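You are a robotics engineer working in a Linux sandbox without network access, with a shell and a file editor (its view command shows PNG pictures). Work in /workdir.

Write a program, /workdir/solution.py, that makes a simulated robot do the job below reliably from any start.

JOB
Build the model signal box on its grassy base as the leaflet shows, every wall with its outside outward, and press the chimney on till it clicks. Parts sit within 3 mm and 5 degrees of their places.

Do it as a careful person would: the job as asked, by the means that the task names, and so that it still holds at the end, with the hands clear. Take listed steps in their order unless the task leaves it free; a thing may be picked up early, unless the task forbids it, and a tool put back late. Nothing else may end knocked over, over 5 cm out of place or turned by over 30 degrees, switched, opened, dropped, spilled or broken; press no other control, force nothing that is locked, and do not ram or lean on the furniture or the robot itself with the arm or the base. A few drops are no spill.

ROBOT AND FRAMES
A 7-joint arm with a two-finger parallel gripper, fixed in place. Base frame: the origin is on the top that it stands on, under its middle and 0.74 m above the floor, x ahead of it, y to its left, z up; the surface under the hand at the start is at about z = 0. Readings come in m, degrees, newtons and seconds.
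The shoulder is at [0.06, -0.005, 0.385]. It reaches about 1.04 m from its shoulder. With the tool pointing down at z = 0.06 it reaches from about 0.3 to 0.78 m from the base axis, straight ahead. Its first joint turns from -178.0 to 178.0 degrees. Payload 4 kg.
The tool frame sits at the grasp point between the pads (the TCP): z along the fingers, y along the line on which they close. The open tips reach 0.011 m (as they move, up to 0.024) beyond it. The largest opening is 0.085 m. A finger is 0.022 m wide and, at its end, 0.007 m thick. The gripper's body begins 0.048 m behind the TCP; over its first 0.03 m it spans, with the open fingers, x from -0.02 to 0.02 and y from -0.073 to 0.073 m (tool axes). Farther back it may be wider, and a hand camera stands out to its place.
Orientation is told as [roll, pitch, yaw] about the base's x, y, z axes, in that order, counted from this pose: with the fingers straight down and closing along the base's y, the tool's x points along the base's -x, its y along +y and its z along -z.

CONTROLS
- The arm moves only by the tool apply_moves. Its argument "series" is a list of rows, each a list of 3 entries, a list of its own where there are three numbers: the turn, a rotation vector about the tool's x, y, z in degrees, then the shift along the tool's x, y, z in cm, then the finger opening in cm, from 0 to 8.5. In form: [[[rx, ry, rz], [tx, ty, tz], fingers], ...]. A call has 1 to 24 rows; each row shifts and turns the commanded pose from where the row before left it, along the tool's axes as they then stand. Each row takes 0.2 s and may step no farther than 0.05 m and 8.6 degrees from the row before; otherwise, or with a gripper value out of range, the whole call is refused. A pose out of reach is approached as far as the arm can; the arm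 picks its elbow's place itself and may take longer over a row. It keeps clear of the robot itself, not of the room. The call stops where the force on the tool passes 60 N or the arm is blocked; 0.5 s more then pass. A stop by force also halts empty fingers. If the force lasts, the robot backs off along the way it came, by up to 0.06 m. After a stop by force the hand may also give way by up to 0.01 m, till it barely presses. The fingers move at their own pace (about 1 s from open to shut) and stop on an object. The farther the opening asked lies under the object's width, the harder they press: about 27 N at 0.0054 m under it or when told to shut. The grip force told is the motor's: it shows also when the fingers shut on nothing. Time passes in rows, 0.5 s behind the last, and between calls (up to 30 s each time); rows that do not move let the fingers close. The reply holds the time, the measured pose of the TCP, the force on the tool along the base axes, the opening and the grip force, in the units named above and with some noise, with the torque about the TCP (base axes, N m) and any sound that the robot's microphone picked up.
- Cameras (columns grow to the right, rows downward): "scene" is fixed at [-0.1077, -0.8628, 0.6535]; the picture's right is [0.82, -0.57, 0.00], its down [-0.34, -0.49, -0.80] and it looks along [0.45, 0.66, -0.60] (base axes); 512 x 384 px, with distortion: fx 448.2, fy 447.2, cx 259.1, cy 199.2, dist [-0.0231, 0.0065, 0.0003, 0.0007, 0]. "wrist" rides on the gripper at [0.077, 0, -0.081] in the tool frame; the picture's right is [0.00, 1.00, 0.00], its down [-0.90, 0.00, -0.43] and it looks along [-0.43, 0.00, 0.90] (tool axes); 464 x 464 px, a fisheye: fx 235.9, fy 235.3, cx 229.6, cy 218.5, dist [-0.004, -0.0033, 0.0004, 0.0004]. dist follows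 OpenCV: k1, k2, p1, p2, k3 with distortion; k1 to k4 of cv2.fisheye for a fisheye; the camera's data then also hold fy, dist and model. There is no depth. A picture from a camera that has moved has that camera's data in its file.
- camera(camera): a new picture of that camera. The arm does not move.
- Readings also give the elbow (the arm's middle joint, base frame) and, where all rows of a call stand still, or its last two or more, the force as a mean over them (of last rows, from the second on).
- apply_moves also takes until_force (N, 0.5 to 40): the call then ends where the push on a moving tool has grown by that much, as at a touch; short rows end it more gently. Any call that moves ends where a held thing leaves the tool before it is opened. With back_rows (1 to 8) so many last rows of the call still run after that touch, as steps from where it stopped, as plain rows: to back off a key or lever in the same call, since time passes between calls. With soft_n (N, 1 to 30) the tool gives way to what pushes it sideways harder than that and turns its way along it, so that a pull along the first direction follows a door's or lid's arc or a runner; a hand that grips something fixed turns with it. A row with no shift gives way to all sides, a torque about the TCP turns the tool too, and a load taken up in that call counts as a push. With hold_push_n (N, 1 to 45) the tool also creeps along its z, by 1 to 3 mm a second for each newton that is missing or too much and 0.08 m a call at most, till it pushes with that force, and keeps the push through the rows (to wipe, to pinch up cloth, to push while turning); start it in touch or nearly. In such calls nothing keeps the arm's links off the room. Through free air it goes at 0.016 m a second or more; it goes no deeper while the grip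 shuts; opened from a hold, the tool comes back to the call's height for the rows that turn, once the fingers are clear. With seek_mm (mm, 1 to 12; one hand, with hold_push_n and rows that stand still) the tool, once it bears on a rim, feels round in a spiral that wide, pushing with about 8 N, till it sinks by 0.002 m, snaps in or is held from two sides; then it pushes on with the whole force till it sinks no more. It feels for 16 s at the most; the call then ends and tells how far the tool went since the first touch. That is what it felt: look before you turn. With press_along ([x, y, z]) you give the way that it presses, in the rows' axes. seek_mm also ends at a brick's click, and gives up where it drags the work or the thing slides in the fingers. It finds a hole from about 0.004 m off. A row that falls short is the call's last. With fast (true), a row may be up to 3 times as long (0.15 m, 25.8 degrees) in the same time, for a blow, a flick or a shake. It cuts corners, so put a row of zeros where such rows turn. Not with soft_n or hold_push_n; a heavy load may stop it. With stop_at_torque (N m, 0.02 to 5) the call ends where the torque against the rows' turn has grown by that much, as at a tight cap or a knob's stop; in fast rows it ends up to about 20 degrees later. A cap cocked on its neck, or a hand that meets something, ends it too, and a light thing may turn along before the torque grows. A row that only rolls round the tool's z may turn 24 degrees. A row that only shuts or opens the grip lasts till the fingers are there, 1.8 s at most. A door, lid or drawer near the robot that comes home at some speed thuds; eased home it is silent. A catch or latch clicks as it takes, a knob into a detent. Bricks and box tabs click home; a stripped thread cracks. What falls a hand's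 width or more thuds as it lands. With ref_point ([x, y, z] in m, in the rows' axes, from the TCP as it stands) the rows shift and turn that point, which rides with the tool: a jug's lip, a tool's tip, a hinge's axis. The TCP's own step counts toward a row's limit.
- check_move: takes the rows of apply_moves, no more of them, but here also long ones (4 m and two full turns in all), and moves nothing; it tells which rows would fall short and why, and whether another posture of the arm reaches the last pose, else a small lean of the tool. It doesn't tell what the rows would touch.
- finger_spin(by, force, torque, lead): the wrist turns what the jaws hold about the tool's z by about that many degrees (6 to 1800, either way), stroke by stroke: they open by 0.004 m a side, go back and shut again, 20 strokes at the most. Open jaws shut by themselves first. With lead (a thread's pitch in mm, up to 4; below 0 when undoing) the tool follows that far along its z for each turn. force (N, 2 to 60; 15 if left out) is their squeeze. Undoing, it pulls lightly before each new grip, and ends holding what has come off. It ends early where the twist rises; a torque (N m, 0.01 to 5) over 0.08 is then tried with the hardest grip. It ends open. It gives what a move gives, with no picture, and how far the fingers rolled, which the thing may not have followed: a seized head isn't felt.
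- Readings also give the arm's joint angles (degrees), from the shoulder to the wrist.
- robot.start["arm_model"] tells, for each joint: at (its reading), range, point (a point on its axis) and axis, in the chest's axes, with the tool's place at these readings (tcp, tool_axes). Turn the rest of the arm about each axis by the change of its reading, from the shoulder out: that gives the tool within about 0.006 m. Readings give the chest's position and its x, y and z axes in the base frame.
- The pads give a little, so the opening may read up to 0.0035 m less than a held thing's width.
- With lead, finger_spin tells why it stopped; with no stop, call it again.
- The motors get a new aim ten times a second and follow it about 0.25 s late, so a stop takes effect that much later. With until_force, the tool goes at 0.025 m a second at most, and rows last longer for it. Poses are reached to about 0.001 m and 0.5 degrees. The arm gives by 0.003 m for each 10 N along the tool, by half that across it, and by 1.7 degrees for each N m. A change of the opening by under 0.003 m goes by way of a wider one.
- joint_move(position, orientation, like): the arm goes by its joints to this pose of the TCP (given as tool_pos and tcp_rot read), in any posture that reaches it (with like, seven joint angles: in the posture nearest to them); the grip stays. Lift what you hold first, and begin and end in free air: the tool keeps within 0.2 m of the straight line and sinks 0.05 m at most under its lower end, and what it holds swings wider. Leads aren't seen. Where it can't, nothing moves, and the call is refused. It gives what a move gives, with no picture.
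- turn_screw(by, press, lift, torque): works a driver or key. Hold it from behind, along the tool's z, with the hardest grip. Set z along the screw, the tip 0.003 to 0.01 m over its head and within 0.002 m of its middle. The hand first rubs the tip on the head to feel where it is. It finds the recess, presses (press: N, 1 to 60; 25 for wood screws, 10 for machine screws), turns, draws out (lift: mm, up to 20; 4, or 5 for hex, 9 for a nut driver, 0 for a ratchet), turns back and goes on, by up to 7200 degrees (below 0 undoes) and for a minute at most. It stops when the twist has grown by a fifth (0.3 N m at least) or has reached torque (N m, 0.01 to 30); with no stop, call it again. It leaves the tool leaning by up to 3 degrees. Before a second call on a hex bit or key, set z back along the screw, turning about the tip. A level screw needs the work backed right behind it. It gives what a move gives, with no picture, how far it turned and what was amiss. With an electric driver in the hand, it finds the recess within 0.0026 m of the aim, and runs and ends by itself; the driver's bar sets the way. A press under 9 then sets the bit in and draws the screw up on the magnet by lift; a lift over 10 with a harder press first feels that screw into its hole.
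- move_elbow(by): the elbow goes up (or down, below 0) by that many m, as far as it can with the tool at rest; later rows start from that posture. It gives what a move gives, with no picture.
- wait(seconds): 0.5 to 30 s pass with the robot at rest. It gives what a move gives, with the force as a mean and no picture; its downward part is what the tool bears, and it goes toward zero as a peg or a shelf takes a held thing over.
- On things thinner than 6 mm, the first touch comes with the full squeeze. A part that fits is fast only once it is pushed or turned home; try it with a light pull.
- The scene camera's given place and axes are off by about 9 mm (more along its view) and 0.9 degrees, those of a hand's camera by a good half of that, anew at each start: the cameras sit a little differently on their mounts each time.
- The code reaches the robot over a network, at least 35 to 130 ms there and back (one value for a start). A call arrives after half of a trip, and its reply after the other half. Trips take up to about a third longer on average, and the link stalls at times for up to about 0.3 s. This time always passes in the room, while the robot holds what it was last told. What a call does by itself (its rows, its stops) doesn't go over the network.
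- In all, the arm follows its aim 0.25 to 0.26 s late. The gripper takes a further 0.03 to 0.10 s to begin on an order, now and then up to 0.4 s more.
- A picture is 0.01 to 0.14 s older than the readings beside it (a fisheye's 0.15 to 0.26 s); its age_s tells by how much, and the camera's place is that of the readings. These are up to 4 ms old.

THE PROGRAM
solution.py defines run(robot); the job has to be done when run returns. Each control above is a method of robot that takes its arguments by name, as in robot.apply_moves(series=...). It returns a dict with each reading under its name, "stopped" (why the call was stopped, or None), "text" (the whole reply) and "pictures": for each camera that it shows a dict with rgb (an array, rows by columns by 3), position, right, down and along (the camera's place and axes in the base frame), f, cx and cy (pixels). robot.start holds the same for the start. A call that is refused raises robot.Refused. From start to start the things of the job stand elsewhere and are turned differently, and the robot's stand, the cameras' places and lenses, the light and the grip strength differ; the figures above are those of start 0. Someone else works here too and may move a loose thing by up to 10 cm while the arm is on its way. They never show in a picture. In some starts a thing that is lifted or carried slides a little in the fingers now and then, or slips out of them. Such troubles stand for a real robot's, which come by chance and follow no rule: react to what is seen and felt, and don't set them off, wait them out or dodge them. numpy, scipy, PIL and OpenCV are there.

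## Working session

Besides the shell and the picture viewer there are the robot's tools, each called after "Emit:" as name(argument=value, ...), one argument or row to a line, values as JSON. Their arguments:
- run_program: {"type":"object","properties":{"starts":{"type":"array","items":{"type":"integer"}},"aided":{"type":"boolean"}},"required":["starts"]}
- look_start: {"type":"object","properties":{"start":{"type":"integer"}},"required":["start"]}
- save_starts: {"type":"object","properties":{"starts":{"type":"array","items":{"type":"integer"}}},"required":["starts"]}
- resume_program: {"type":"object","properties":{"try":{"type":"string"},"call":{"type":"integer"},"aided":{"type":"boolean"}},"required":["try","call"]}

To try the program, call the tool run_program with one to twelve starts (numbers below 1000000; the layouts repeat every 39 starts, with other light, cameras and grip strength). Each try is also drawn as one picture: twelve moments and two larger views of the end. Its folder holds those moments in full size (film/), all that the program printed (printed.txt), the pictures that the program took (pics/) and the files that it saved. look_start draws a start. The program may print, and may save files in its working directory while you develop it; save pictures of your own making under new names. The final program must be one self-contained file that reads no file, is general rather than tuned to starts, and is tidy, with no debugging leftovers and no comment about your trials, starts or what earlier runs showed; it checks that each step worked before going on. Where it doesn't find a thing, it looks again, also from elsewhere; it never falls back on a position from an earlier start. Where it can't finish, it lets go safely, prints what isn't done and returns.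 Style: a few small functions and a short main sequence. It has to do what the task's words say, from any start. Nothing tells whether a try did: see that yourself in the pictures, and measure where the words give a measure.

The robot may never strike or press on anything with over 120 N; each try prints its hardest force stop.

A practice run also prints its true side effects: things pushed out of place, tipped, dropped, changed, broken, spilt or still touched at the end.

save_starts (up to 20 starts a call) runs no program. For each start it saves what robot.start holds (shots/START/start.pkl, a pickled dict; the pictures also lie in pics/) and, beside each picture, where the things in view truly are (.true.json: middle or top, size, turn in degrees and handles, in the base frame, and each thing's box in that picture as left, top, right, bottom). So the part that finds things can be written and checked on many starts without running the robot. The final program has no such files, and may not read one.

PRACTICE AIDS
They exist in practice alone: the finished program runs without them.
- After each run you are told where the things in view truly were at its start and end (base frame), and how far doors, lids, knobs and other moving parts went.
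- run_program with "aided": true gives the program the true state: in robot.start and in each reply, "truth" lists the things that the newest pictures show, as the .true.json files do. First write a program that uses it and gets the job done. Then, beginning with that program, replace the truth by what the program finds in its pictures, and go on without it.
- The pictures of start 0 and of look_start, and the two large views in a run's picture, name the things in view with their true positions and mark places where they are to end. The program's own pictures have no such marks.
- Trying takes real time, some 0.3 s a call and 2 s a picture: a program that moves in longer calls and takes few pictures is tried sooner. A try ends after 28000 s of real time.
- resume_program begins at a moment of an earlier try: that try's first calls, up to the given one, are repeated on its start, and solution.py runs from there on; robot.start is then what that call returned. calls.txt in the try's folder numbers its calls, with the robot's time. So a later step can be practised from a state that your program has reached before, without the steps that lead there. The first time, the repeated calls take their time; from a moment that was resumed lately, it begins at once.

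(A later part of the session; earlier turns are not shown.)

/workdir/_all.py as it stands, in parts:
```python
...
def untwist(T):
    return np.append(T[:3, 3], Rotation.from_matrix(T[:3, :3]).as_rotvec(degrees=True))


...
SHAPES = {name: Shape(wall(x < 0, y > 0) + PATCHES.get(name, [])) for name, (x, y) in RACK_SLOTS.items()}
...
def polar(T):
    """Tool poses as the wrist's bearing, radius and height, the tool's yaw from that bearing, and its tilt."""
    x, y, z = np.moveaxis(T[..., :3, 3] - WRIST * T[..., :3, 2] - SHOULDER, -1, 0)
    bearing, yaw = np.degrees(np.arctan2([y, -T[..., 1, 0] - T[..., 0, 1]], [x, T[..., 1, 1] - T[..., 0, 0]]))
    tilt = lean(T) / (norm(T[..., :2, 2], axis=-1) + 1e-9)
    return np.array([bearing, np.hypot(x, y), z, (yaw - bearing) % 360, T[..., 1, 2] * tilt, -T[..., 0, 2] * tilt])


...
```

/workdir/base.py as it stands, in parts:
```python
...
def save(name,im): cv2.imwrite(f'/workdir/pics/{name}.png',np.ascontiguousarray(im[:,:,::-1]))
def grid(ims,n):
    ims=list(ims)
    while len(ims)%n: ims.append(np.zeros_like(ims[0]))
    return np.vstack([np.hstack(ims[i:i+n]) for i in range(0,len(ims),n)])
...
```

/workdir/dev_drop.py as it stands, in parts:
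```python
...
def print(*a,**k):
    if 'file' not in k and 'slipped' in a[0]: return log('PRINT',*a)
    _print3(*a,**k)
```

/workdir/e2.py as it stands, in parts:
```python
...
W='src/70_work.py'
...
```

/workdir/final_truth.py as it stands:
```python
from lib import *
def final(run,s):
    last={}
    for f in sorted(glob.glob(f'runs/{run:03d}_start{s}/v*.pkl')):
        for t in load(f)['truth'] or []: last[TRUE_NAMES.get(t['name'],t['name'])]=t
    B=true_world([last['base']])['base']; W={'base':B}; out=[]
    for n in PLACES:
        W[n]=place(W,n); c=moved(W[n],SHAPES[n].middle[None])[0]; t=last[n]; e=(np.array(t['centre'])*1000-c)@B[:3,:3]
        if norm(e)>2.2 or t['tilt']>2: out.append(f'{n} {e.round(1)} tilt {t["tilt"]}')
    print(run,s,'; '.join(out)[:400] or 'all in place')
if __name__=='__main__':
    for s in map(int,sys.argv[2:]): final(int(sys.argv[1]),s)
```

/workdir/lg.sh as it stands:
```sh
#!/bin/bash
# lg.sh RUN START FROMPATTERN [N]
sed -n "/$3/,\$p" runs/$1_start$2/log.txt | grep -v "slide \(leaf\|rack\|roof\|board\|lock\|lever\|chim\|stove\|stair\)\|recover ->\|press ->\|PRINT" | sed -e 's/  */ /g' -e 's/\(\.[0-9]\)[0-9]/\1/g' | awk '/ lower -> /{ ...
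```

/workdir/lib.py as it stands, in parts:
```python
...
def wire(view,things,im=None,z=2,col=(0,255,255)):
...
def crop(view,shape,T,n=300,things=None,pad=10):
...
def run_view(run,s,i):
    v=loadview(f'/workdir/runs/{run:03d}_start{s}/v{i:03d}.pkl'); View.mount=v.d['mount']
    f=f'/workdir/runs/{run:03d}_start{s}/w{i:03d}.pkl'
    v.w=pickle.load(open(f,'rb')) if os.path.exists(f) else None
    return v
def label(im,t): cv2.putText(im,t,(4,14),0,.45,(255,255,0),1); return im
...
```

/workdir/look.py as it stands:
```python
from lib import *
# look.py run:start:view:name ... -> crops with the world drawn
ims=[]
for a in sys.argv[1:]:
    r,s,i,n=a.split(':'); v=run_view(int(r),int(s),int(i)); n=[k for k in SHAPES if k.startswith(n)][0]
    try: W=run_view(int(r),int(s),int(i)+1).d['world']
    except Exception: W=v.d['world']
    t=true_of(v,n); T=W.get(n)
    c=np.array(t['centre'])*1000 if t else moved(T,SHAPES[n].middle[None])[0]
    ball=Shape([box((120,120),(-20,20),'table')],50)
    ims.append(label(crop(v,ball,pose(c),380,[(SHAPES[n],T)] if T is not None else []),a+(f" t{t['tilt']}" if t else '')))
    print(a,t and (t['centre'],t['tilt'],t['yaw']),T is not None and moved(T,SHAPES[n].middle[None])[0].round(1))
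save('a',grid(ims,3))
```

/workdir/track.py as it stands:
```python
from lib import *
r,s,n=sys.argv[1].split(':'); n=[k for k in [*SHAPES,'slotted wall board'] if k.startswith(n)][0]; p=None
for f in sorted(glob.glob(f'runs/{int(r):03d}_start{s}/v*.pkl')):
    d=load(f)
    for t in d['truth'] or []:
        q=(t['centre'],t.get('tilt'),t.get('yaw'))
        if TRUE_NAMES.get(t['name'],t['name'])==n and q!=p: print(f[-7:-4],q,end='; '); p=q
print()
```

Emit:
run_program(
  starts=[187,182,163,174,183,181,189,185,193,170,177,175],
  aided=true,
)

```text
start 187: the program ran to its end; ended at 1146 s after 728 calls; force stops 0; side effects: none; picture: runs/030_start187/film.png
truly, at the start (base frame, m): grassy kit base middle [0.296, 0.091, 0.04], turned 19.0 degrees; windowed long brick wall middle [0.311, 0.436, 0.034], turned -90.0 degrees; plain long brick wall middle [0.363, 0.436, 0.034], turned -90.0 degrees; plain short brick wall middle [0.311, 0.3, 0.034], turned -90.0 degrees; brick door wall middle [0.363, 0.3, 0.034], turned -90.0 degrees; long glazed wall middle [0.207, 0.436, 0.031], turned -90.0 degrees; long boarded wall middle [0.259, 0.436, 0.031], turned -90.0 degrees; boarded door wall middle [0.207, 0.3, 0.031], turned -90.0 degrees; short glazed wall middle [0.259, 0.3, 0.031], turned -90.0 degrees; locking frame middle [0.264, -0.372, 0.009], turned -16.0 degrees; cabin floor middle [0.252, -0.17, 0.041], turned -90.0 degrees; lever frame middle [0.469, -0.321, 0.018], turned 24.0 degrees; round stove middle [0.497, -0.195, 0.018], turned -29.0 degrees; slate roof middle [0.393, -0.175, 0.03], turned -90.0 degrees; brick staircase middle [0.139, -0.27, 0.037], turned 2.0 degrees; brick chimney middle [0.151, -0.219,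 0.024], turned 89.0 degrees
truly, at the end (base frame, m): grassy kit base middle [0.296, 0.091, 0.04], turned 19.0 degrees; plain long brick wall middle [0.316, 0.142, 0.046], turned -161.0 degrees; brick door wall middle [0.391, 0.123, 0.046], turned 109.0 degrees; long boarded wall middle [0.316, 0.143, 0.105], turned -161.0 degrees; cabin floor middle [0.33, 0.103, 0.102], turned 19.0 degrees; slate roof middle [0.329, 0.102, 0.148], turned 19.0 degrees; brick staircase middle [0.219, 0.076, 0.049], turned 19.0 degrees; brick chimney middle [0.359, 0.146, 0.167], turned -161.0 degrees; signal box leaflet middle [0.57, 0.08, 0.133], turned -90.0 degrees; slotted wall board middle [0.285, 0.38, 0.008], turned -90.0 degrees

start 182: the program ran to its end; ended at 1387 s after 798 calls; force stops 0; side effects: none; picture: runs/030_start182/film.png
truly, at the start (base frame, m): grassy kit base middle [0.328, -0.123, 0.04], turned 117.0 degrees; windowed long brick wall middle [0.313, 0.235, 0.034], turned -91.0 degrees; plain long brick wall middle [0.365, 0.234, 0.034], turned -91.0 degrees; plain short brick wall middle [0.31, 0.099, 0.034], turned -91.0 degrees; brick door wall middle [0.362, 0.098, 0.034], turned -91.0 degrees; long glazed wall middle [0.209, 0.237, 0.031], turned -91.0 degrees; long boarded wall middle [0.261, 0.236, 0.031], turned -91.0 degrees; boarded door wall middle [0.206, 0.101, 0.031], turned -91.0 degrees; short glazed wall middle [0.258, 0.1, 0.031], turned -91.0 degrees; locking frame middle [0.246, -0.603, 0.013], turned 90.0 degrees; cabin floor middle [0.286, -0.401, 0.04], turned 89.0 degrees; lever frame middle [0.085, -0.432, 0.014], turned 64.0 degrees; round stove middle [0.148, -0.557, 0.018], turned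 116.0 degrees; slate roof middle [0.485, -0.56, 0.028], turned 151.0 degrees; brick staircase middle [0.13, -0.225, 0.031], turned 166.0 degrees; brick chimney middle [0.386, -0.369, 0.024], turned 64.0 degrees
truly, at the end (base frame, m): grassy kit base middle [0.328, -0.123, 0.04], turned 117.0 degrees; plain long brick wall middle [0.275, -0.111, 0.046], turned -62.0 degrees; plain short brick wall middle [0.341, -0.149, 0.046], turned 27.0 degrees; long boarded wall middle [0.274, -0.11, 0.105], turned -63.0 degrees; boarded door wall middle [0.341, -0.149, 0.105], turned 27.0 degrees; cabin floor middle [0.311, -0.092, 0.102], turned 117.0 degrees; slate roof middle [0.312, -0.092, 0.148], turned 117.0 degrees; brick staircase middle [0.353, -0.197, 0.049], turned 117.0 degrees; brick chimney middle [0.264, -0.069, 0.167], turned 117.0 degrees; signal box leaflet middle [0.568, -0.196, 0.133], turned -90.0 degrees; slotted wall board middle [0.287, 0.179, 0.008], turned -91.0 degrees
stove: it is not where it was
stove: it is not where it was

start 163: the program ran to its end; ended at 1276 s after 804 calls; force stops 0; side effects: none; picture: runs/030_start163/film.png
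truly, at the start (base frame, m): grassy kit base middle [0.311, -0.122, 0.04], turned -92.0 degrees; windowed long brick wall middle [0.311, 0.236, 0.034], turned -90.0 degrees; plain long brick wall middle [0.363, 0.236, 0.034], turned -90.0 degrees; plain short brick wall middle [0.311, 0.1, 0.034], turned -90.0 degrees; brick door wall middle [0.363, 0.1, 0.034], turned -90.0 degrees; long glazed wall middle [0.207, 0.236, 0.031], turned -90.0 degrees; long boarded wall middle [0.259, 0.236, 0.031], turned -90.0 degrees; boarded door wall middle [0.207, 0.1, 0.031], turned -90.0 degrees; short glazed wall middle [0.259, 0.1, 0.031], turned -90.0 degrees; locking frame middle [0.2, -0.525, 0.019], turned 38.0 degrees; cabin floor middle [0.252, -0.37, 0.041], turned -90.0 degrees; lever frame middle [0.342, -0.636, 0.014], turned -17.0 degrees; round stove middle [0.125, -0.337, 0.008], turned 91.0 degrees; slate roof middle [0.448, -0.416, 0.03], turned -174.0 degrees; brick staircase middle [0.073, -0.4, 0.031], turned 65.0 degrees; brick chimney middle [0.45, -0.526, 0.024], turned -55.0 degrees
truly, at the end (base frame, m): grassy kit base middle [0.311, -0.122, 0.04], turned -92.0 degrees; windowed long brick wall middle [0.269, -0.157, 0.046], turned -92.0 degrees; plain long brick wall middle [0.352, -0.159, 0.046], turned 88.0 degrees; brick door wall middle [0.309, -0.223, 0.046], turned -2.0 degrees; long glazed wall middle [0.269, -0.155, 0.105], turned -92.0 degrees; short glazed wall middle [0.309, -0.222, 0.105], turned -2.0 degrees; cabin floor middle [0.311, -0.157, 0.102], turned -92.0 degrees; lever frame middle [0.291, -0.149, 0.094], turned -92.0 degrees; round stove middle [0.327, -0.196, 0.098], turned 162.0 degrees; slate roof middle [0.312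, -0.158, 0.148], turned -92.0 degrees; brick staircase middle [0.325, -0.045, 0.049], turned -92.0 degrees; brick chimney middle [0.342, -0.201, 0.167], turned -2.0 degrees; signal box leaflet middle [0.57, -0.12, 0.133], turned -90.0 degrees; fittings board middle [0.3, -0.415, 0.007], turned -90.0 degrees
plain short wall: it does not go in

start 174: the program ran to its end; ended at 1065 s after 646 calls; force stops 0; side effects: none; picture: runs/030_start174/film.png
truly, at the start (base frame, m): grassy kit base middle [0.365, -0.013, 0.04], turned -94.0 degrees; windowed long brick wall middle [0.311, 0.336, 0.034], turned -90.0 degrees; plain long brick wall middle [0.363, 0.336, 0.034], turned -90.0 degrees; plain short brick wall middle [0.311, 0.2, 0.034], turned -90.0 degrees; brick door wall middle [0.363, 0.2, 0.034], turned -90.0 degrees; long glazed wall middle [0.207, 0.336, 0.031], turned -90.0 degrees; long boarded wall middle [0.259, 0.336, 0.031], turned -90.0 degrees; boarded door wall middle [0.207, 0.2, 0.031], turned -90.0 degrees; short glazed wall middle [0.259, 0.2, 0.031], turned -90.0 degrees; locking frame middle [0.091, -0.465, 0.013], turned 7.0 degrees; cabin floor middle [0.273, -0.302, 0.04], turned -160.0 degrees; lever frame middle [0.056, -0.25, 0.014], turned -44.0 degrees; round stove middle [0.069, -0.332, 0.018], turned -7.0 degrees; slate roof middle [0.474, -0.316, 0.029], turned 176.0 degrees; brick staircase middle [0.102, -0.287, 0.011], turned -61.0 degrees; brick chimney middle [0.324, -0.491, 0.018], turned -127.0 degrees
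truly, at the end (base frame, m): grassy kit base middle [0.365, -0.013, 0.04], turned -94.0 degrees; windowed long brick wall middle [0.321, -0.045, 0.046], turned -94.0 degrees; plain long brick wall middle [0.405, -0.052, 0.046], turned 86.0 degrees; brick door wall middle [0.357, -0.113, 0.046], turned -4.0 degrees; long glazed wall middle [0.321, -0.046, 0.105], turned -94.0 degrees; short glazed wall middle [0.359, -0.114, 0.105], turned -4.0 degrees; cabin floor middle [0.363, -0.049, 0.102], turned -94.0 degrees; slate roof middle [0.364, -0.049, 0.148], turned -94.0 degrees; brick staircase middle [0.384, 0.063, 0.049], turned -94.0 degrees; brick chimney middle [0.393, -0.093, 0.167], turned -94.0 degrees; signal box leaflet middle [0.57, -0.02, 0.133], turned -90.0 degrees; fittings board middle [0.3, -0.315, 0.007], turned -90.0 degrees

start 183: the program ran to its end; ended at 1154 s after 728 calls; force stops 0; side effects: none; picture: runs/030_start183/film.png
truly, at the start (base frame, m): grassy kit base middle [0.322, 0.177, 0.04], turned -80.0 degrees; windowed long brick wall middle [0.311, 0.536, 0.034], turned -90.0 degrees; plain long brick wall middle [0.363, 0.536, 0.034], turned -90.0 degrees; plain short brick wall middle [0.311, 0.4, 0.034], turned -90.0 degrees; brick door wall middle [0.363, 0.4, 0.034], turned -90.0 degrees; long glazed wall middle [0.207, 0.536, 0.031], turned -90.0 degrees; long boarded wall middle [0.259, 0.536, 0.031], turned -90.0 degrees; boarded door wall middle [0.207, 0.4, 0.031], turned -90.0 degrees; short glazed wall middle [0.259, 0.4, 0.031], turned -90.0 degrees; locking frame middle [0.523, -0.279, 0.013], turned 19.0 degrees; cabin floor middle [0.252, -0.07, 0.041], turned -90.0 degrees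; lever frame middle [0.081, -0.231, 0.014], turned -83.0 degrees; round stove middle [0.485, -0.075, 0.018], turned -89.0 degrees; slate roof middle [0.393, -0.075, 0.03], turned -90.0 degrees; brick staircase middle [0.174, -0.283, 0.011], turned -7.0 degrees; brick chimney middle [0.396, -0.277, 0.018], turned -107.0 degrees
truly, at the end (base frame, m): grassy kit base middle [0.322, 0.177, 0.04], turned -80.0 degrees; windowed long brick wall middle [0.287, 0.135, 0.046], turned -80.0 degrees; plain long brick wall middle [0.369, 0.15, 0.046], turned 100.0 degrees; brick door wall middle [0.339, 0.078, 0.046], turned 10.0 degrees; long glazed wall middle [0.287, 0.136, 0.105], turned -80.0 degrees; long boarded wall middle [0.369, 0.149, 0.105], turned 100.0 degrees; boarded door wall middle [0.318, 0.207, 0.105], turned -170.0 degrees; short glazed wall middle [0.339, 0.078, 0.105], turned 10.0 degrees; cabin floor middle [0.328, 0.142, 0.102], turned -80.0 degrees; lever frame middle [0.308, 0.147, 0.094], turned -80.0 degrees; round stove middle [0.353, 0.108, 0.098], turned -50.0 degrees; slate roof middle [0.327, 0.142, 0.148], turned -81.0 degrees; brick staircase middle [0.32, 0.255, 0.049], turned -80.0 degrees; brick chimney middle [0.365, 0.106, 0.167], turned -81.0 degrees; signal box leaflet middle [0.57, 0.18, 0.133], turned -90.0 degrees; fittings board middle [0.3, -0.115, 0.007], turned -90.0 degrees

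start 181: the program ran to its end; ended at 1253 s after 767 calls; force stops 0; side effects: none; picture: runs/030_start181/film.png
truly, at the start (base frame, m): grassy kit base middle [0.304, -0.124, 0.04], turned -1.0 degrees; windowed long brick wall middle [0.301, 0.218, 0.034], turned -87.0 degrees; plain long brick wall middle [0.353, 0.221, 0.034], turned -87.0 degrees; plain short brick wall middle [0.308, 0.082, 0.034], turned -87.0 degrees; brick door wall middle [0.36, 0.085, 0.034], turned -87.0 degrees; long glazed wall middle [0.197, 0.212, 0.031], turned -87.0 degrees; long boarded wall middle [0.249, 0.215, 0.031], turned -87.0 degrees; boarded door wall middle [0.205, 0.076, 0.031], turned -87.0 degrees; short glazed wall middle [0.257, 0.079, 0.031], turned -87.0 degrees; locking frame middle [0.308, -0.557, 0.017], turned -151.0 degrees; cabin floor middle [0.252, -0.37, 0.041], turned -90.0 degrees; lever frame middle [0.209, -0.519, 0.02], turned -4.0 degrees; round stove middle [0.622, -0.466, 0.018], turned -23.0 degrees; slate roof middle [0.393, -0.375, 0.03], turned -90.0 degrees; brick staircase middle [0.161, -0.581, 0.031], turned -180.0 degrees; brick chimney middle [0.124, -0.504, 0.008], turned 170.0 degrees
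truly, at the end (base frame, m): grassy kit base middle [0.304, -0.124, 0.04], turned -1.0 degrees; windowed long brick wall middle [0.339, -0.166, 0.046], turned -1.0 degrees; plain short brick wall middle [0.275, -0.124, 0.046], turned -91.0 degrees; long glazed wall middle [0.338, -0.167, 0.105], turned -1.0 degrees; boarded door wall middle [0.274, -0.123, 0.105], turned -91.0 degrees; cabin floor middle [0.339, -0.125, 0.102], turned -1.0 degrees; lever frame middle [0.331, -0.144, 0.094], turned -1.0 degrees; slate roof middle [0.339, -0.124, 0.148], turned -1.0 degrees; brick staircase middle [0.227, -0.111, 0.049], turned -1.0 degrees; brick chimney middle [0.382, -0.093, 0.167], turned 88.0 degrees; signal box leaflet middle [0.57, -0.12, 0.133], turned -90.0 degrees; slotted wall board middle [0.278, 0.161, 0.008], turned -87.0 degrees
roof: the floor is not as it was

start 189: the program ran to its end; ended at 979 s after 598 calls; force stops 0; side effects: none; picture: runs/030_start189/film.png
truly, at the start (base frame, m): grassy kit base middle [0.308, 0.076, 0.04], turned -90.0 degrees; windowed long brick wall middle [0.311, 0.436, 0.034], turned -90.0 degrees; plain long brick wall middle [0.363, 0.436, 0.034], turned -90.0 degrees; plain short brick wall middle [0.311, 0.3, 0.034], turned -90.0 degrees; brick door wall middle [0.363, 0.3, 0.034], turned -90.0 degrees; long glazed wall middle [0.207, 0.436, 0.031], turned -90.0 degrees; long boarded wall middle [0.259, 0.436, 0.031], turned -90.0 degrees; boarded door wall middle [0.207, 0.3, 0.031], turned -90.0 degrees; short glazed wall middle [0.259, 0.3, 0.031], turned -90.0 degrees; locking frame middle [0.285, -0.33, 0.019], turned -154.0 degrees; cabin floor middle [0.252, -0.17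, 0.041], turned -90.0 degrees; lever frame middle [0.332, -0.438, 0.014], turned 113.0 degrees; round stove middle [0.416, -0.131, 0.024], turned 178.0 degrees; slate roof middle [0.412, -0.219, 0.03], turned 1.0 degrees; brick staircase middle [0.067, -0.223, 0.031], turned 5.0 degrees; signal box leaflet middle [0.57, 0.08, 0.133], turned -90.0 degrees
truly, at the end (base frame, m): grassy kit base middle [0.308, 0.076, 0.04], turned -90.0 degrees; windowed long brick wall middle [0.267, 0.041, 0.046], turned -89.0 degrees; plain long brick wall middle [0.351, 0.041, 0.046], turned 90.0 degrees; plain short brick wall middle [0.308, 0.105, 0.046], turned -179.0 degrees; long glazed wall middle [0.267, 0.04, 0.105], turned -90.0 degrees; boarded door wall middle [0.308, 0.105, 0.105], turned -180.0 degrees; cabin floor middle [0.308, 0.04, 0.102], turned -90.0 degrees; slate roof middle [0.309, 0.039, 0.148], turned -90.0 degrees; brick staircase middle [0.319, 0.153, 0.049], turned -90.0 degrees; brick chimney middle [0.341, -0.003, 0.167], turned -180.0 degrees; signal box leaflet middle [0.57, 0.08, 0.133], turned -90.0 degrees; fittings board middle [0.3, -0.215, 0.007], turned -90.0 degrees

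start 185: the program ran to its end; ended at 1066 s after 663 calls; force stops 0; side effects: none; picture: runs/030_start185/film.png
truly, at the start (base frame, m): grassy kit base middle [0.295, 0.08, 0.04], turned -90.0 degrees; windowed long brick wall middle [0.311, 0.436, 0.034], turned -90.0 degrees; plain long brick wall middle [0.363, 0.436, 0.034], turned -90.0 degrees; plain short brick wall middle [0.311, 0.3, 0.034], turned -90.0 degrees; brick door wall middle [0.363, 0.3, 0.034], turned -90.0 degrees; long glazed wall middle [0.207, 0.436, 0.031], turned -90.0 degrees; long boarded wall middle [0.259, 0.436, 0.031], turned -90.0 degrees; boarded door wall middle [0.207, 0.3, 0.031], turned -90.0 degrees; short glazed wall middle [0.259, 0.3, 0.031], turned -90.0 degrees; locking frame middle [0.08, -0.241, 0.013], turned 29.0 degrees; cabin floor middle [0.227, -0.282, 0.037], turned -22.0 degrees; lever frame middle [0.369, -0.372, 0.007], turned -169.0 degrees; round stove middle [0.454, -0.314, 0.024], turned -26.0 degrees; slate roof middle [0.393, -0.175, 0.03], turned -90.0 degrees; brick staircase middle [0.425, 0.018, 0.031], turned -176.0 degrees; brick chimney middle [0.511, -0.23, 0.018], turned 144.0 degrees
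truly, at the end (base frame, m): grassy kit base middle [0.295, 0.08, 0.04], turned -90.0 degrees; windowed long brick wall middle [0.253, 0.044, 0.046], turned -90.0 degrees; plain short brick wall middle [0.295, 0.109, 0.046], turned -180.0 degrees; brick door wall middle [0.295, -0.021, 0.046], turned 0.0 degrees; long glazed wall middle [0.254, 0.045, 0.105], turned -90.0 degrees; boarded door wall middle [0.296, 0.11, 0.105], turned 180.0 degrees; cabin floor middle [0.295, 0.044, 0.102], turned -90.0 degrees; lever frame middle [0.276, 0.052, 0.094], turned -90.0 degrees; slate roof middle [0.296, 0.044, 0.148], turned -90.0 degrees; brick staircase middle [0.307, 0.157, 0.049], turned -90.0 degrees; brick chimney middle [0.328, 0.002, 0.167], turned 179.0 degrees; signal box leaflet middle [0.57, 0.08, 0.133], turned -90.0 degrees; fittings board middle [0.3, -0.215, 0.007], turned -90.0 degrees

start 193: the program ran to its end; ended at 1150 s after 714 calls; force stops 0; side effects: none; picture: runs/030_start193/film.png
truly, at the start (base frame, m): grassy kit base middle [0.296, -0.112, 0.04], turned -82.0 degrees; windowed long brick wall middle [0.311, 0.236, 0.034], turned -90.0 degrees; plain long brick wall middle [0.363, 0.236, 0.034], turned -90.0 degrees; plain short brick wall middle [0.311, 0.1, 0.034], turned -90.0 degrees; brick door wall middle [0.363, 0.1, 0.034], turned -90.0 degrees; long glazed wall middle [0.207, 0.236, 0.031], turned -90.0 degrees; long boarded wall middle [0.259, 0.236, 0.031], turned -90.0 degrees; boarded door wall middle [0.207, 0.1, 0.031], turned -90.0 degrees; short glazed wall middle [0.259, 0.1, 0.031], turned -90.0 degrees; locking frame middle [0.088, -0.272, 0.013], turned -92.0 degrees; cabin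 floor middle [0.226, -0.386, 0.041], turned 28.0 degrees; lever frame middle [0.163, -0.578, 0.007], turned -21.0 degrees; round stove middle [0.437, -0.183, 0.018], turned 25.0 degrees; slate roof middle [0.393, -0.375, 0.03], turned -90.0 degrees; brick staircase middle [0.427, -0.505, 0.037], turned 87.0 degrees; brick chimney middle [0.064, -0.45, 0.018], turned -99.0 degrees
truly, at the end (base frame, m): grassy kit base middle [0.296, -0.112, 0.04], turned -82.0 degrees; windowed long brick wall middle [0.26, -0.153, 0.046], turned -82.0 degrees; plain long brick wall middle [0.343, -0.141, 0.046], turned 98.0 degrees; brick door wall middle [0.312, -0.212, 0.046], turned 8.0 degrees; long glazed wall middle [0.261, -0.154, 0.105], turned -82.0 degrees; short glazed wall middle [0.312, -0.213, 0.105], turned 8.0 degrees; cabin floor middle [0.302, -0.148, 0.102], turned -82.0 degrees; slate roof middle [0.303, -0.148, 0.148], turned -82.0 degrees; brick staircase middle [0.297, -0.035, 0.049], turned -82.0 degrees; brick chimney middle [0.34, -0.185, 0.167], turned 8.0 degrees; signal box leaflet middle [0.57, -0.12, 0.133], turned -90.0 degrees; fittings board middle [0.3, -0.415, 0.007], turned -90.0 degrees

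start 170: the program ran to its end; ended at 1323 s after 798 calls; force stops 0; side effects: none; picture: runs/030_start170/film.png
truly, at the start (base frame, m): grassy kit base middle [0.278, -0.17, 0.04], turned 92.0 degrees; windowed long brick wall middle [0.311, 0.186, 0.034], turned -90.0 degrees; plain long brick wall middle [0.363, 0.186, 0.034], turned -90.0 degrees; plain short brick wall middle [0.311, 0.05, 0.034], turned -90.0 degrees; brick door wall middle [0.363, 0.05, 0.034], turned -90.0 degrees; long glazed wall middle [0.207, 0.186, 0.031], turned -90.0 degrees; long boarded wall middle [0.259, 0.186, 0.031], turned -90.0 degrees; boarded door wall middle [0.207, 0.05, 0.031], turned -90.0 degrees; short glazed wall middle [0.259, 0.05, 0.031], turned -90.0 degrees; locking frame middle [0.071, -0.499, 0.013], turned 27.0 degrees; cabin floor middle [0.223, -0.465, 0.041], turned -32.0 degrees; lever frame middle [0.25, -0.66, 0.014], turned -33.0 degrees; round stove middle [0.487, -0.638, 0.018], turned -89.0 degrees; slate roof middle [0.432, -0.521, 0.03], turned -79.0 degrees; brick staircase middle [0.139, -0.356, 0.037], turned -1.0 degrees; brick chimney middle [0.091, -0.563, 0.018], turned 10.0 degrees
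truly, at the end (base frame, m): grassy kit base middle [0.278, -0.17, 0.04], turned 92.0 degrees; plain long brick wall middle [0.234, -0.136, 0.046], turned -88.0 degrees; plain short brick wall middle [0.279, -0.2, 0.046], turned 2.0 degrees; long boarded wall middle [0.234, -0.137, 0.105], turned -87.0 degrees; boarded door wall middle [0.28, -0.2, 0.105], turned 2.0 degrees; cabin floor middle [0.277, -0.135, 0.102], turned 93.0 degrees; slate roof middle [0.276, -0.135, 0.148], turned 93.0 degrees; brick staircase middle [0.269, -0.248, 0.049], turned 92.0 degrees; brick chimney middle [0.242, -0.095, 0.167], turned 92.0 degrees; signal box leaflet middle [0.536, -0.085, 0.133], turned -91.0 degrees; slotted wall board middle [0.285, 0.13, 0.008], turned -90.0 degrees
floor: it has slipped
long boarded wall: it has slipped

start 177: the program ran to its end; ended at 1128 s after 694 calls; force stops 0; side effects: none; picture: runs/030_start177/film.png
truly, at the start (base frame, m): grassy kit base middle [0.276, -0.125, 0.04], turned 92.0 degrees; windowed long brick wall middle [0.311, 0.236, 0.034], turned -90.0 degrees; plain long brick wall middle [0.363, 0.236, 0.034], turned -90.0 degrees; plain short brick wall middle [0.311, 0.1, 0.034], turned -90.0 degrees; brick door wall middle [0.363, 0.1, 0.034], turned -90.0 degrees; long glazed wall middle [0.207, 0.236, 0.031], turned -90.0 degrees; long boarded wall middle [0.259, 0.236, 0.031], turned -90.0 degrees; boarded door wall middle [0.207, 0.1, 0.031], turned -90.0 degrees; short glazed wall middle [0.259, 0.1, 0.031], turned -90.0 degrees; locking frame middle [0.075, -0.467, 0.013], turned -97.0 degrees; cabin floor middle [0.252, -0.37, 0.041], turned -90.0 degrees; lever frame middle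 [0.497, -0.396, 0.014], turned -97.0 degrees; round stove middle [0.407, -0.645, 0.018], turned -165.0 degrees; slate roof middle [0.393, -0.375, 0.03], turned -90.0 degrees; brick staircase middle [0.21, -0.581, 0.031], turned 159.0 degrees; brick chimney middle [0.467, -0.507, 0.018], turned 145.0 degrees
truly, at the end (base frame, m): grassy kit base middle [0.276, -0.125, 0.04], turned 92.0 degrees; plain long brick wall middle [0.233, -0.091, 0.046], turned -88.0 degrees; plain short brick wall middle [0.278, -0.154, 0.046], turned 2.0 degrees; long boarded wall middle [0.233, -0.092, 0.105], turned -88.0 degrees; boarded door wall middle [0.278, -0.155, 0.105], turned 2.0 degrees; cabin floor middle [0.275, -0.09, 0.102], turned 92.0 degrees; slate roof middle [0.274, -0.09, 0.148], turned 93.0 degrees; brick staircase middle [0.268, -0.203, 0.049], turned 92.0 degrees; brick chimney middle [0.24, -0.05, 0.167], turned -87.0 degrees; slotted wall board middle [0.283, 0.18, 0.008], turned -90.0 degrees; signal box leaflet middle [0.57, -0.12, 0.133], turned -90.0 degrees

start 175: the program ran to its end; ended at 933 s after 572 calls; force stops 0; side effects: none; picture: runs/030_start175/film.png
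truly, at the start (base frame, m): grassy kit base middle [0.323, -0.108, 0.04], turned -94.0 degrees; windowed long brick wall middle [0.311, 0.236, 0.034], turned -90.0 degrees; plain long brick wall middle [0.363, 0.236, 0.034], turned -90.0 degrees; plain short brick wall middle [0.311, 0.1, 0.034], turned -90.0 degrees; brick door wall middle [0.363, 0.1, 0.034], turned -90.0 degrees; long glazed wall middle [0.207, 0.236, 0.031], turned -90.0 degrees; long boarded wall middle [0.259, 0.236, 0.031], turned -90.0 degrees; boarded door wall middle [0.207, 0.1, 0.031], turned -90.0 degrees; short glazed wall middle [0.259, 0.1, 0.031], turned -90.0 degrees; locking frame middle [0.178, -0.216, 0.013], turned -67.0 degrees; cabin floor middle [0.082, -0.347, 0.031], turned 81.0 degrees; lever frame middle [0.392, -0.617, 0.014], turned -6.0 degrees; round stove middle [0.248, -0.479, 0.024], turned 148.0 degrees; slate roof middle [0.389, -0.386, 0.03], turned -90.0 degrees; brick staircase middle [0.194, -0.081, 0.031], turned 79.0 degrees; brick chimney middle [0.417, -0.545, 0.024], turned -88.0 degrees
truly, at the end (base frame, m): grassy kit base middle [0.323, -0.109, 0.04], turned -94.0 degrees; windowed long brick wall middle [0.278, -0.142, 0.046], turned -94.0 degrees; plain long brick wall middle [0.362, -0.148, 0.046], turned 86.0 degrees; brick door wall middle [0.315, -0.209, 0.046], turned -4.0 degrees; long glazed wall middle [0.278, -0.141, 0.105], turned -94.0 degrees; short glazed wall middle [0.315, -0.209, 0.105], turned -4.0 degrees; cabin floor middle [0.32, -0.145, 0.102], turned -94.0 degrees; slate roof middle [0.321, -0.144, 0.148], turned -94.0 degrees; brick staircase middle [0.341, -0.033, 0.049], turned -94.0 degrees; brick chimney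 middle [0.349, -0.189, 0.167], turned -4.0 degrees; signal box leaflet middle [0.565, -0.068, 0.133], turned -90.0 degrees; fittings board middle [0.296, -0.425, 0.007], turned -90.0 degrees
```

```bash
cd /workdir; python final_truth.py 30 187 182 163 174 183 181 189 185 193 170 177 175 2>&1 | cut -c1-250 | head -40; ./lg.sh 030 181 "build_in roof" 40
```

```text
30 187 all in place
30 182 all in place
30 163 roof [ 0.2  2.3 -0.8] tilt 0
30 174 staircase [ 0.2  2.5 -0.8] tilt 0
30 183 all in place
30 181 all in place
30 189 all in place
30 185 all in place
30 193 short glazed wall [ 1.5  1.8 -0.8] tilt 0; roof [ 0.9  1.9 -0.8] tilt 0
30 170 all in place
30 177 all in place
30 175 all in place
[620 v70] ===== 13 build_in roof time 1042.0 cpu 168
[623 v71] settle roof -> S(c2.4 e0.4 [ 384.9 -414.1 6. -0. 0. -90.1])
[623 v71] plan roof 0 -> Move(grasp [ -0. 0. 52.9 180. 0. 0. ] w14.5 o26.5 r26.5 lean 0/0 goal [ 340.1 -124.3 124.0 -0.0 0.0 -1.1])
[627 v72] judged -> S(c2.6 e0.4 [ 384.8 -414.5 6. 0. -0. -90.1])
[636 v72] pick roof -> None
[639 v73] slide floor -> ([ 339.9 -124.7 74.0 -0.0 0.0 -1.2], 0.2)
[642 v74] slide floor -> ([ 338.9 -124.8 74.0 -0.0 0.0 -1.5], 0.3)
[642 v74] slide base -> ([ 339.5 -124.9 0. 0. 0. -1.1], 0.1)
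[642 v74] search base -> None
[660 v80] slide base -> ([ 339.9 -124.0 0. 0. 0. -1.1 ], 0.5)
[660 v80] redirected roof -> Move(grasp [ 0.2 0. 54.4 180. 0. -0. ] w14.5 o26.5 r26.5 lean 0/0 goal [ 340.1 -124.3 124.0 -0.0 0.0 -1.1])
[663 v81] slide floor -> ([ 339.2 -125.0 74.0 -0.0 0.0 -1.4], 0.2)
[666 v82] slide floor -> ([ 339.5 -123.5 74.0 -0.0 0.0 -2.2], 0.3)
[666 v82] slide base -> ([ 339.9 -122.8 0. 0. 0. -0.5], 0.4)
[666 v82] put roof True TROUBLE the floor is not as it was
[668 v82] redirected roof -> Move(grasp [ 0.2 0. 54.4 180. 0. -0. ] w14.5 o26.5 r26.5 lean 0/0 goal [420. 440. 0. 0. 0. 0.])
0.0 [681 v82] put roof False -> None
[681 v82] ===== 12 build_in floor time 1127.3 cpu 173
[687 v84] settle floor -> S(c1.0 e0.5 [ 339.2 -124.7 74.0 -0.0 -0.0 -1.3])
[687 v84] fit_snugly floor -> S(c0.8 e0.2 [ 339.4 -123.2 74.0 0.0 0.0 -0.3])
[687 v84] ===== 13 build_in roof time 1133.9 cpu 180
[690 v85] settle roof -> S(c3.7 e0.5 [439.2 440. 0. 0. 0. -0.2])
[690 v85] plan roof 0 -> Move(grasp [ -0. 0. 52.9 180. 0. 0. ] w14.5 o26.5 r26.5 lean 0/0 goal [ 339.2 -124.6 124.0 -0.0 -0.0 -1.3])
[694 v86] judged -> S(c3.6 e0.5 [439. 440.1 0. 0. 0. -0.2])
[704 v86] pick roof -> None
[709 v87] slide floor -> ([ 339.0 -124.6 74.0 -0.0 -0.0 -1.3], 0.4)
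0.1 [727 v87] put roof True -> True
[728 v88] fit_snugly roof -> S(c3.4 e0.7 [ 339.1 -124.2 124.1 0.0 -0.0 -1.4])
[728 v88] seated roof -> True
[728 v88] ===== 14 build_in chimney time 1195.7 cpu 183
[732 v89] settle chimney -> S(c2.8 e0.5 [180.0 400.0 0. 0. 0. -60.5 ])
[732 v89] plan chimney 0 -> Move(grasp [ -0. 0. 29.8 180. 0. 0. ] w16 o28 r28 lean 0/0 goal [381.8 -93.3 149.1 0.0 0.0 -91.4])
[736 v90] judged -> S(c2.6 e0.5 [180.1 399.9 0. -0. -0. 29.6])
[744 v90] pick chimney -> None
[761 v91] HEARD snap
-0.0 [764 v91] put chimney True -> True
[765 v92] fit_snugly chimney -> S(c2.4 e0.5 [381.5 -92.7 149.1 0.0 0.0 -91.4])
[765 v92] seated chimney -> True
[766 v92] ===== end time 1252.6 cpu 184
```

```bash
cd /workdir && ./lg.sh 030 182 "build_in stove" 26; echo; ./lg.sh 030 163 "build_in plain short" 26; echo; ./lg.sh 030 170 "build_in floor" 16; echo;  ./lg.sh 030 170 "build_in long boarded" 26
```

```text
[342 v42] ===== 7 build_in stove time 583.8 cpu 148
[346 v43] settle stove -> S(c3.2 e0.3 [ 510.8 -555.1 35.4 -13.8 -83.7 -29.4 ])
[350 v44] settle stove -> S(c3.0 e0.4 [ 508.5 -552.5 35.5 -60.3 -62.6 13.8])
[350 v44] plan stove 0 -> None
[350 v44] plan stove 1 -> None
[350 v44] plan stove 2 -> None
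[350 v44] plan stove 3 -> None
[353 v45] settle roof -> S(c3.6 e0.6 [ 482.6 -558.3 4.1 4.2 -1.1 150.7])
[356 v46] judged -> S(c3.5 e0.5 [ 482.5 -558.6 4.1 4.2 -1.1 150.8])
[363 v46] pick roof -> None
0.8 [380 v46] put roof False -> None
[380 v46] make_room stove -> False
[385 v47] settle stove -> S(c0.0 e0.0 [ 515.4 -584.4 0. 0. 0. 157.6])
[389 v48] settle stove -> S(c0.0 e0.0 [ 419.2 -571.1 7.8 -83.3 40.4 -40.4])
[389 v48] search stove -> None
[407 v54] slide base -> ([311.3 -91.4 0. 0. 0. 117.4], 0.7)
[407 v54] search stove -> S(c2.3 e0.4 [557.0 307.3 28.5 -66.2 -69.7 105.6])
[407 v54] search stove -> S(c2.3 e0.4 [557.0 307.3 28.5 -66.2 -69.7 105.6])
[411 v55] settle stove -> S(c2.7 e0.5 [ 562.9 296.3 49.8 119.7 7.8 -132.3])
[411 v55] plan stove 0 -> Move(grasp [ 16.9 0. 30.9 -176.0 -0. 37.4] w16 o28 r28 lean 61/24 goal [276.8 -65.2 79.9 0.0 -0.0 -62.5])
[415 v56] judged -> S(c3.1 e0.4 [563.1 295.7 33.3 -24.7 -80.1 27.7])
[415 v56] pick stove TROUBLE it is not where it was
[423 v57] unwind -> None
[438 v62] slide base -> ([311.3 -91.0 0. 0. 0. 117.3], 0.7)
[446 v64] settle stove -> S(c2.9 e0.4 [555.2 312.4 39.4 -63.2 -80.9 81.2])
[446 v64] plan stove 0 -> None

[125 v19] ===== 2 build_in plain short wall time 208.1 cpu 79
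[130 v20] plan plain short wall 0 -> Move(grasp [ 15.4 0. 66.2 0. 174. 0. ] w5.0 o17.0 r17.0 lean 6/6 goal [311.6 -92.8 18. 0. 0. 178.1])
[133 v21] settle_wall plain short wall -> S(c2.8 e0.7 [311.4 100.3 5.5 0.2 -0.2 -90.3])
[139 v21] pick plain short wall -> None
[143 v22] slide base -> ([ 310.3 -157.9 0. -0. -0. -91.5], 0.6)
55.4 55.3 55.5 55.5 55.2 55.4 55.6 55.6 55.1 55.3 55.3 [222 v22] put plain short wall True TROUBLE it does not go in
[224 v22] redirected plain short wall -> Move(grasp [ 14.9 0. 67.4 0. 173.7 0. ] w5.0 o17.0 r17.0 lean 6/6 goal [310.5 100.0 6. -0. -0. -90.0])
3.2 12.1 3.2 [266 v23] put plain short wall False -> False
[272 v25] plan plain short wall 0 -> Move(grasp [ 15.4 0. 66.2 0. 174. 0. ] w5.0 o17.0 r17.0 lean 6/6 goal [312.0 -92.9 18. 0. 0. 178.4])
[276 v26] settle_wall plain short wall -> S(c2.8 e0.6 [311.8 98.0 5.5 0.1 -0.1 -90.1])
[282 v26] pick plain short wall -> None
[286 v27] slide base -> ([ 309.9 -157.9 0. -0. -0. -91.5], 0.6)
[286 v27] slide base -> ([ 309.9 -157.8 0. -0. -0. -91.5], 0.6)
[286 v27] slide base -> ([ 309.9 -157.9 0. -0. -0. -91.5], 0.6)
[286 v27] slide base -> ([ 309.9 -157.8 0. -0. -0. -91.5], 0.6)
[286 v27] slide base -> ([ 309.9 -158.0 0. -0. -0. -91.5], 0.6)
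-0.5 [308 v27] put plain short wall True -> True
[309 v28] fit_snugly plain short wall -> S(c3.6 e0.7 [311.6 -93.4 18. -0. -0.1 178.3])
[309 v28] seated plain short wall -> True
[309 v28] ===== 3 build_in plain long wall time 450.3 cpu 97
[312 v29] plan plain long wall 0 -> Move(grasp [ -0. 0. 52.4 0. 180. 0. ] w5.0 o17.0 r17.0 lean 1/0 goal [ 351.9 -159.0 18. 0. 0. 88.4])
[316 v30] settle_wall plain long wall -> S(c3.5 e0.7 [363.5 236.2 5.6 0.2 -0.2 -90.0])
[325 v30] pick plain long wall -> None
[330 v31] slide base -> ([ 309.4 -158.0 0. -0. -0. -91.7], 0.7)
3.9 [345 v31] put plain long wall True -> False
[353 v33] fit_snugly plain long wall -> S(c2.7 e0.6 [ 350.3 -159.7 17.7 0.8 0.8 88.2])

[274 v35] ===== 6 build_in floor time 479.2 cpu 110
[277 v36] settle floor -> S(c3.5 e0.7 [ 223.6 -464.8 13. -0. -0. -31.8])
[277 v36] plan floor 0 -> Move(grasp [ -2.5 13. 33.2 179.7 0. 9.4] w14 o26 r26 lean 6/6 goal [ 276.3 -134.6 74. 0. 0. 92.2])
[281 v37] judged -> S(c3.3 e0.6 [ 223.3 -464.8 13. -0. -0. -32.0])
[293 v37] pick floor -> None
[295 v37] STOPPED stopped in row 9: the held thing left the tool; the commanded pose is now the measured one
[295 v37] put floor True TROUBLE it has slipped
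[303 v38] unwind -> None
[318 v43] slide base -> ([ 276.7 -134.8 0. 0. 0. 92.2], 0.7)
[318 v43] slide floor -> ([ 258.7 -384.8 13. -0.9 2.9 14. ], 0.1)
[318 v43] search floor -> S(c3.0 e0.7 [ 226.0 -430.2 10.4 -4.8 -0.0 -2.5])
[325 v45] settle floor -> S(c3.3 e0.7 [ 226.0 -430.2 10.4 -4.8 -0.0 -2.6])
[325 v45] plan floor 0 -> Move(grasp [ -2.5 13. 33.2 179.7 0. 9.4] w14 o26 r26 lean 8/6 goal [ 276.3 -134.6 74. 0. 0. 92.2])
[329 v46] judged -> S(c3.3 e0.6 [ 225.7 -430.2 10.4 -4.8 -0.0 -2.7])
[335 v46] pick floor -> None
[338 v47] slide base -> ([ 276.0 -134.5 0. 0. 0. 92.0], 0.4)

[529 v64] ===== 10 build_in long boarded wall time 871.5 cpu 147
[534 v65] plan long boarded wall 0 -> None
[534 v65] plan long boarded wall 1 -> Move(grasp [ -2.5 0. 46.2 0. 174. 0. ] w5.0 o17.0 r17.0 lean 6/6 goal [362.8 50.1 6. 0. 0. 89.9])
[538 v66] settle_wall long boarded wall -> S(c1.5 e0.8 [258.9 185.7 5.8 0.1 -0.1 -90.2])
[545 v66] pick long boarded wall -> None
[547 v66] STOPPED stopped in row 20: the held thing left the tool; the commanded pose is now the measured one
[547 v66] put long boarded wall False TROUBLE it has slipped
[567 v72] slide base -> ([ 276.7 -134.8 0. 0. 0. 92.2], 0.7)
[574 v74] search long boarded wall -> S(c0.5 e0.2 [324.5 107.7 8.6 10.8 122.2 121.8])
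[593 v80] slide base -> ([ 276.7 -134.7 0. 0. 0. 92.2], 0.7)
[593 v80] search long boarded wall -> S(c1.2 e0.6 [334.3 122.6 6. -0. 0. 170.7])
[600 v82] oriented long boarded wall -> [334.1 121.3 5.9 0.1 1.4 170.6 ]
[600 v82] plan long boarded wall 0 -> Move(grasp [ -0.9 0. 45.8 -0. -168. -0. ] w5.0 o17.0 r17.0 lean 12/12 goal [ 234.9 -136.5 80.0 -0.1 0.0 -87.8])
[604 v83] settle_wall long boarded wall -> S(c0.9 e0.7 [334.1 121.4 5.9 0.1 1.5 170.6])
[610 v83] pick long boarded wall -> None
[613 v84] slide floor -> ([ 276.4 -135.1 74.0 0.0 0.1 92.3], 0.5)
[613 v84] slide floor -> ([ 276.5 -135.1 74.0 0.0 0.1 92.3], 0.5)
[613 v84] slide floor -> ([ 276.3 -135.1 74.0 0.0 0.1 92.3], 0.5)
[613 v84] slide floor -> ([ 276.4 -135. 74.0 0.0 0.1 92.3], 0.5)
[613 v84] slide floor -> ([ 276.4 -135.2 74.0 0.0 0.1 92.3], 0.5)
-0.1 [636 v84] put long boarded wall True -> True
[637 v85] fit_snugly long boarded wall -> S(c3.8 e0.8 [ 234.5 -136.8 80.0 -0.1 0.0 -87.8])
[637 v85] seated long boarded wall -> True
[637 v85] ===== 11 build_in short glazed wall time 1074.2 cpu 212
[640 v85] unwind -> None
[645 v86] plan short glazed wall 0 -> Move(grasp [ -3.9 0. 47.8 0. 156. 0. ] w5.0 o17.0 r17.0 lean 24/24 goal [ 273.7 -70.1 79.9 -0.1 -0.0 -177.6])
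```

```bash
cd /workdir && python track.py 30:182:stove; ./lg.sh 030 182 "set_aside stove" 14; grep -n "stove" runs/030_start182/log.txt | sed -e 's/  */ /g' | cut -c1-170 | sed -n '1,4p;24,50p'
```

```text
000 ([0.148, -0.557, 0.018], 0, 116.0); 075 ([0.277, -0.066, 0.184], 0, -9.0); 076 ([0.278, -0.065, 0.098], 0, 31.0); 080 ([0.277, -0.066, 0.098], 0, 31.0); 091 ([0.278, -0.065, 0.098], 0, 31.0); 096 ([0.278, -0.067, 0.098], 0, 32.0); 100 ([0.278, -0.066, 0.098], 0, 32.0); 
[30 v9] ===== 0 set_aside stove time 40.0 cpu 66
[30 v9] handy stove -> False
[34 v10] settle stove -> S(c2.7 e0.4 [ 513.2 -550.9 34.0 7.2 -82.9 -41.4])
[34 v10] handy stove -> False
[34 v10] ===== 0 set_aside lever frame time 74.5 cpu 81
[34 v10] handy lever frame -> True
[34 v10] ===== 0 set_aside chimney time 74.5 cpu 82
[34 v10] handy chimney -> True
[34 v10] ===== 0 build_in staircase time 74.5 cpu 82
[38 v11] settle staircase -> S(c2.8 e0.5 [ 130.0 -224.8 0. 0. -0. 165.8])
[38 v11] plan staircase 0 -> Move(grasp [ 4.9 0. 46.3 0. 168. 0. ] w22 o34 r34 lean 12/12 goal [ 353.2 -196.7 18. 0. 0. 117.4])
[42 v12] judged -> S(c2.4 e0.6 [ 130.4 -225.5 0. 0. -0. 166.0])
[50 v12] pick staircase -> None
[53 v13] slide base -> ([311.1 -91.5 0. 0. 0. 117.4], 0.6)
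15:[30 v9] search stove -> S(c2.69 e0.54 [ 508.67 -553.07 35.09 28.85 -85.63 -71.58])
16:[30 v9] ===== 0 set_aside stove time 40.00 cpu 66
17:[30 v9] handy stove -> False
18:[34 v10] settle stove -> S(c2.78 e0.48 [ 513.29 -550.99 34.04 7.26 -82.95 -41.42])
139:[438 v62] slide stove -> ([ 564.19 294.89 49.82 -120.42 -5.15 132.97], 0.57)
141:[446 v64] settle stove -> S(c2.91 e0.45 [555.23 312.42 39.49 -63.24 -80.94 81.24])
142:[446 v64] plan stove 0 -> None
143:[446 v64] plan stove 1 -> Move(grasp [-20.5 0. 27.66 164.44 0. 73.21] w16 o20 r28 lean 43/48 goal [420. 440. 0. 0. 0. 30.])
145:[450 v65] pick stove TROUBLE it is not where it was
146:[450 v65] PRINT stove: it is not where it was
155:[473 v71] slide stove -> ([555.01 314.29 39.49 -63.24 -80.94 81.23], 0.27)
156:[473 v71] search stove -> S(c2.73 e0.66 [ 146.88 -556.03 0. 0. 0. -55.8 ])
158:[482 v73] settle stove -> S(c3.48 e0.67 [ 146.96 -556.25 0. 0. -0. 37.01])
159:[482 v73] plan stove 0 -> Move(grasp [ -2.11 0. 30.21 -0. -174. -0. ] w16 o28 r28 lean 6/6 goal [276.85 -65.23 79.99 0.05 -0.06 -2.57])
161:[490 v74] pick stove -> None
169:[510 v75] put stove True -> True
170:[511 v76] fit_snugly stove -> S(c1.97 e0.65 [277.81 -64.89 79.99 0.02 -0.06 -2.73])
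171:[511 v76] seated stove -> True
```

```bash
cd /workdir && python look.py 30:182:43:stove 30:182:44:stove 30:182:55:stove 30:181:73:floor 30:181:74:floor 30:163:22:plain\ short
```

```text
30:182:43:stove ([0.148, -0.557, 0.018], 0, 116.0) [ 496.6 -544.9   36.9]
30:182:44:stove ([0.148, -0.557, 0.018], 0, 116.0) [ 493.8 -542.2   36.5]
30:182:55:stove ([0.148, -0.557, 0.018], 0, 116.0) [545.1 294.9  51.6]
30:181:73:floor ([0.339, -0.125, 0.102], 0, -1.0) [ 340.1 -124.4  102. ]
30:181:74:floor ([0.339, -0.125, 0.102], 0, -1.0) [ 340.1 -124.4  102. ]
30:163:22:plain short ([0.308, -0.092, 0.128], 3, 178.0) False
```

View /workdir/pics/a.png

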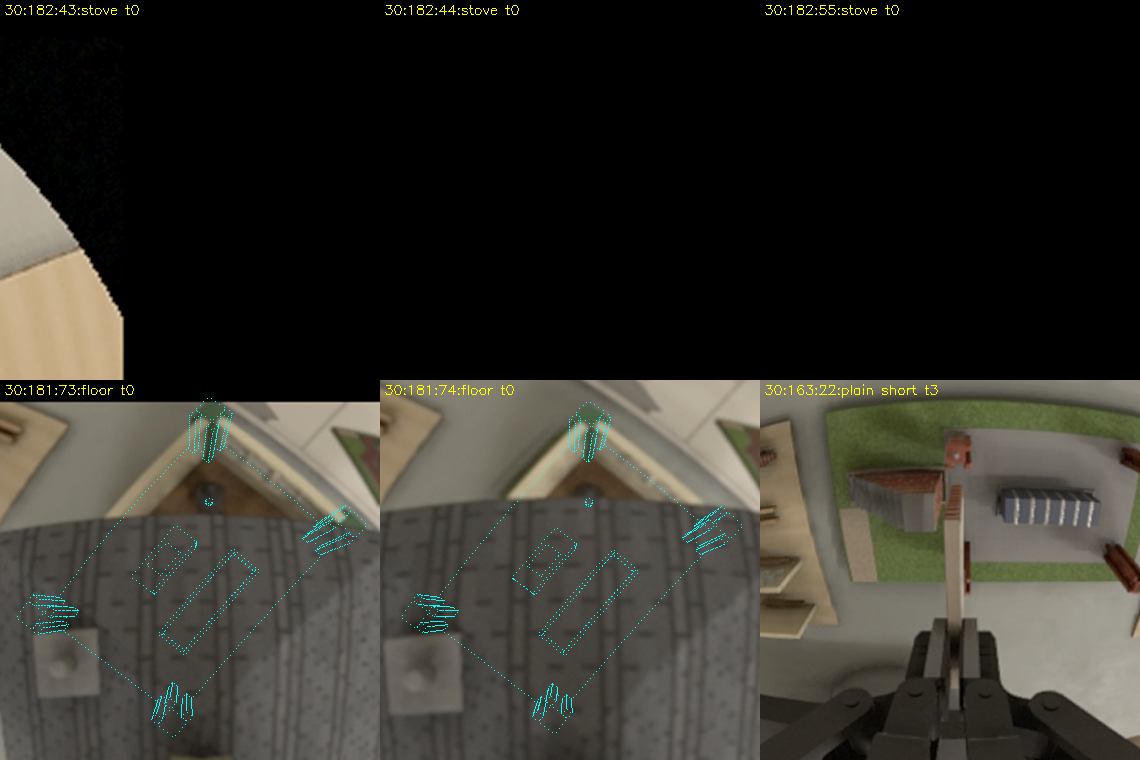

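```bash
cd /workdir && cat > t.py <<'EOF'
from lib import *
ims=[]
for i in (73,74,87):
    v=run_view(30,181,i); w=v.d['world']; print(i,untwist(inv(v.tool)@w['floor']),polar(v.tool))
    ims.append(label(wire(v,[v.carried[1],(SHAPES['floor'],w['floor'])],z=1),str(i)))
v=run_view(30,182,43); W=run_view(30,182,45).d['world']
ims.append(crop(v,SHAPES['roof'],W['roof'],464,[(SHAPES['stove'],W['stove'])]))
v=run_view(30,182,10)
ims.append(crop(v,SHAPES['roof'],W['roof'],464,[]))
v=run_view(30,182,45)
ims.append(crop(v,SHAPES['roof'],W['roof'],464,[]))
save('a',grid(ims,3))
EOF
python t.py
```

```text
73 [ 99.15   0.48 188.28 168.96  61.58  -0.16] [-42.47 277.1  187.   261.37   0.09   0.2 ]
74 [ 99.86   1.15 237.98 168.96  61.58  -0.16] [-42.58 276.51 236.7  261.48   0.09   0.2 ]
87 [  99.64    0.98  188.07 -169.07  -61.26    0.15] [-42.41 272.2  187.   260.91  -0.28   0.03]
```

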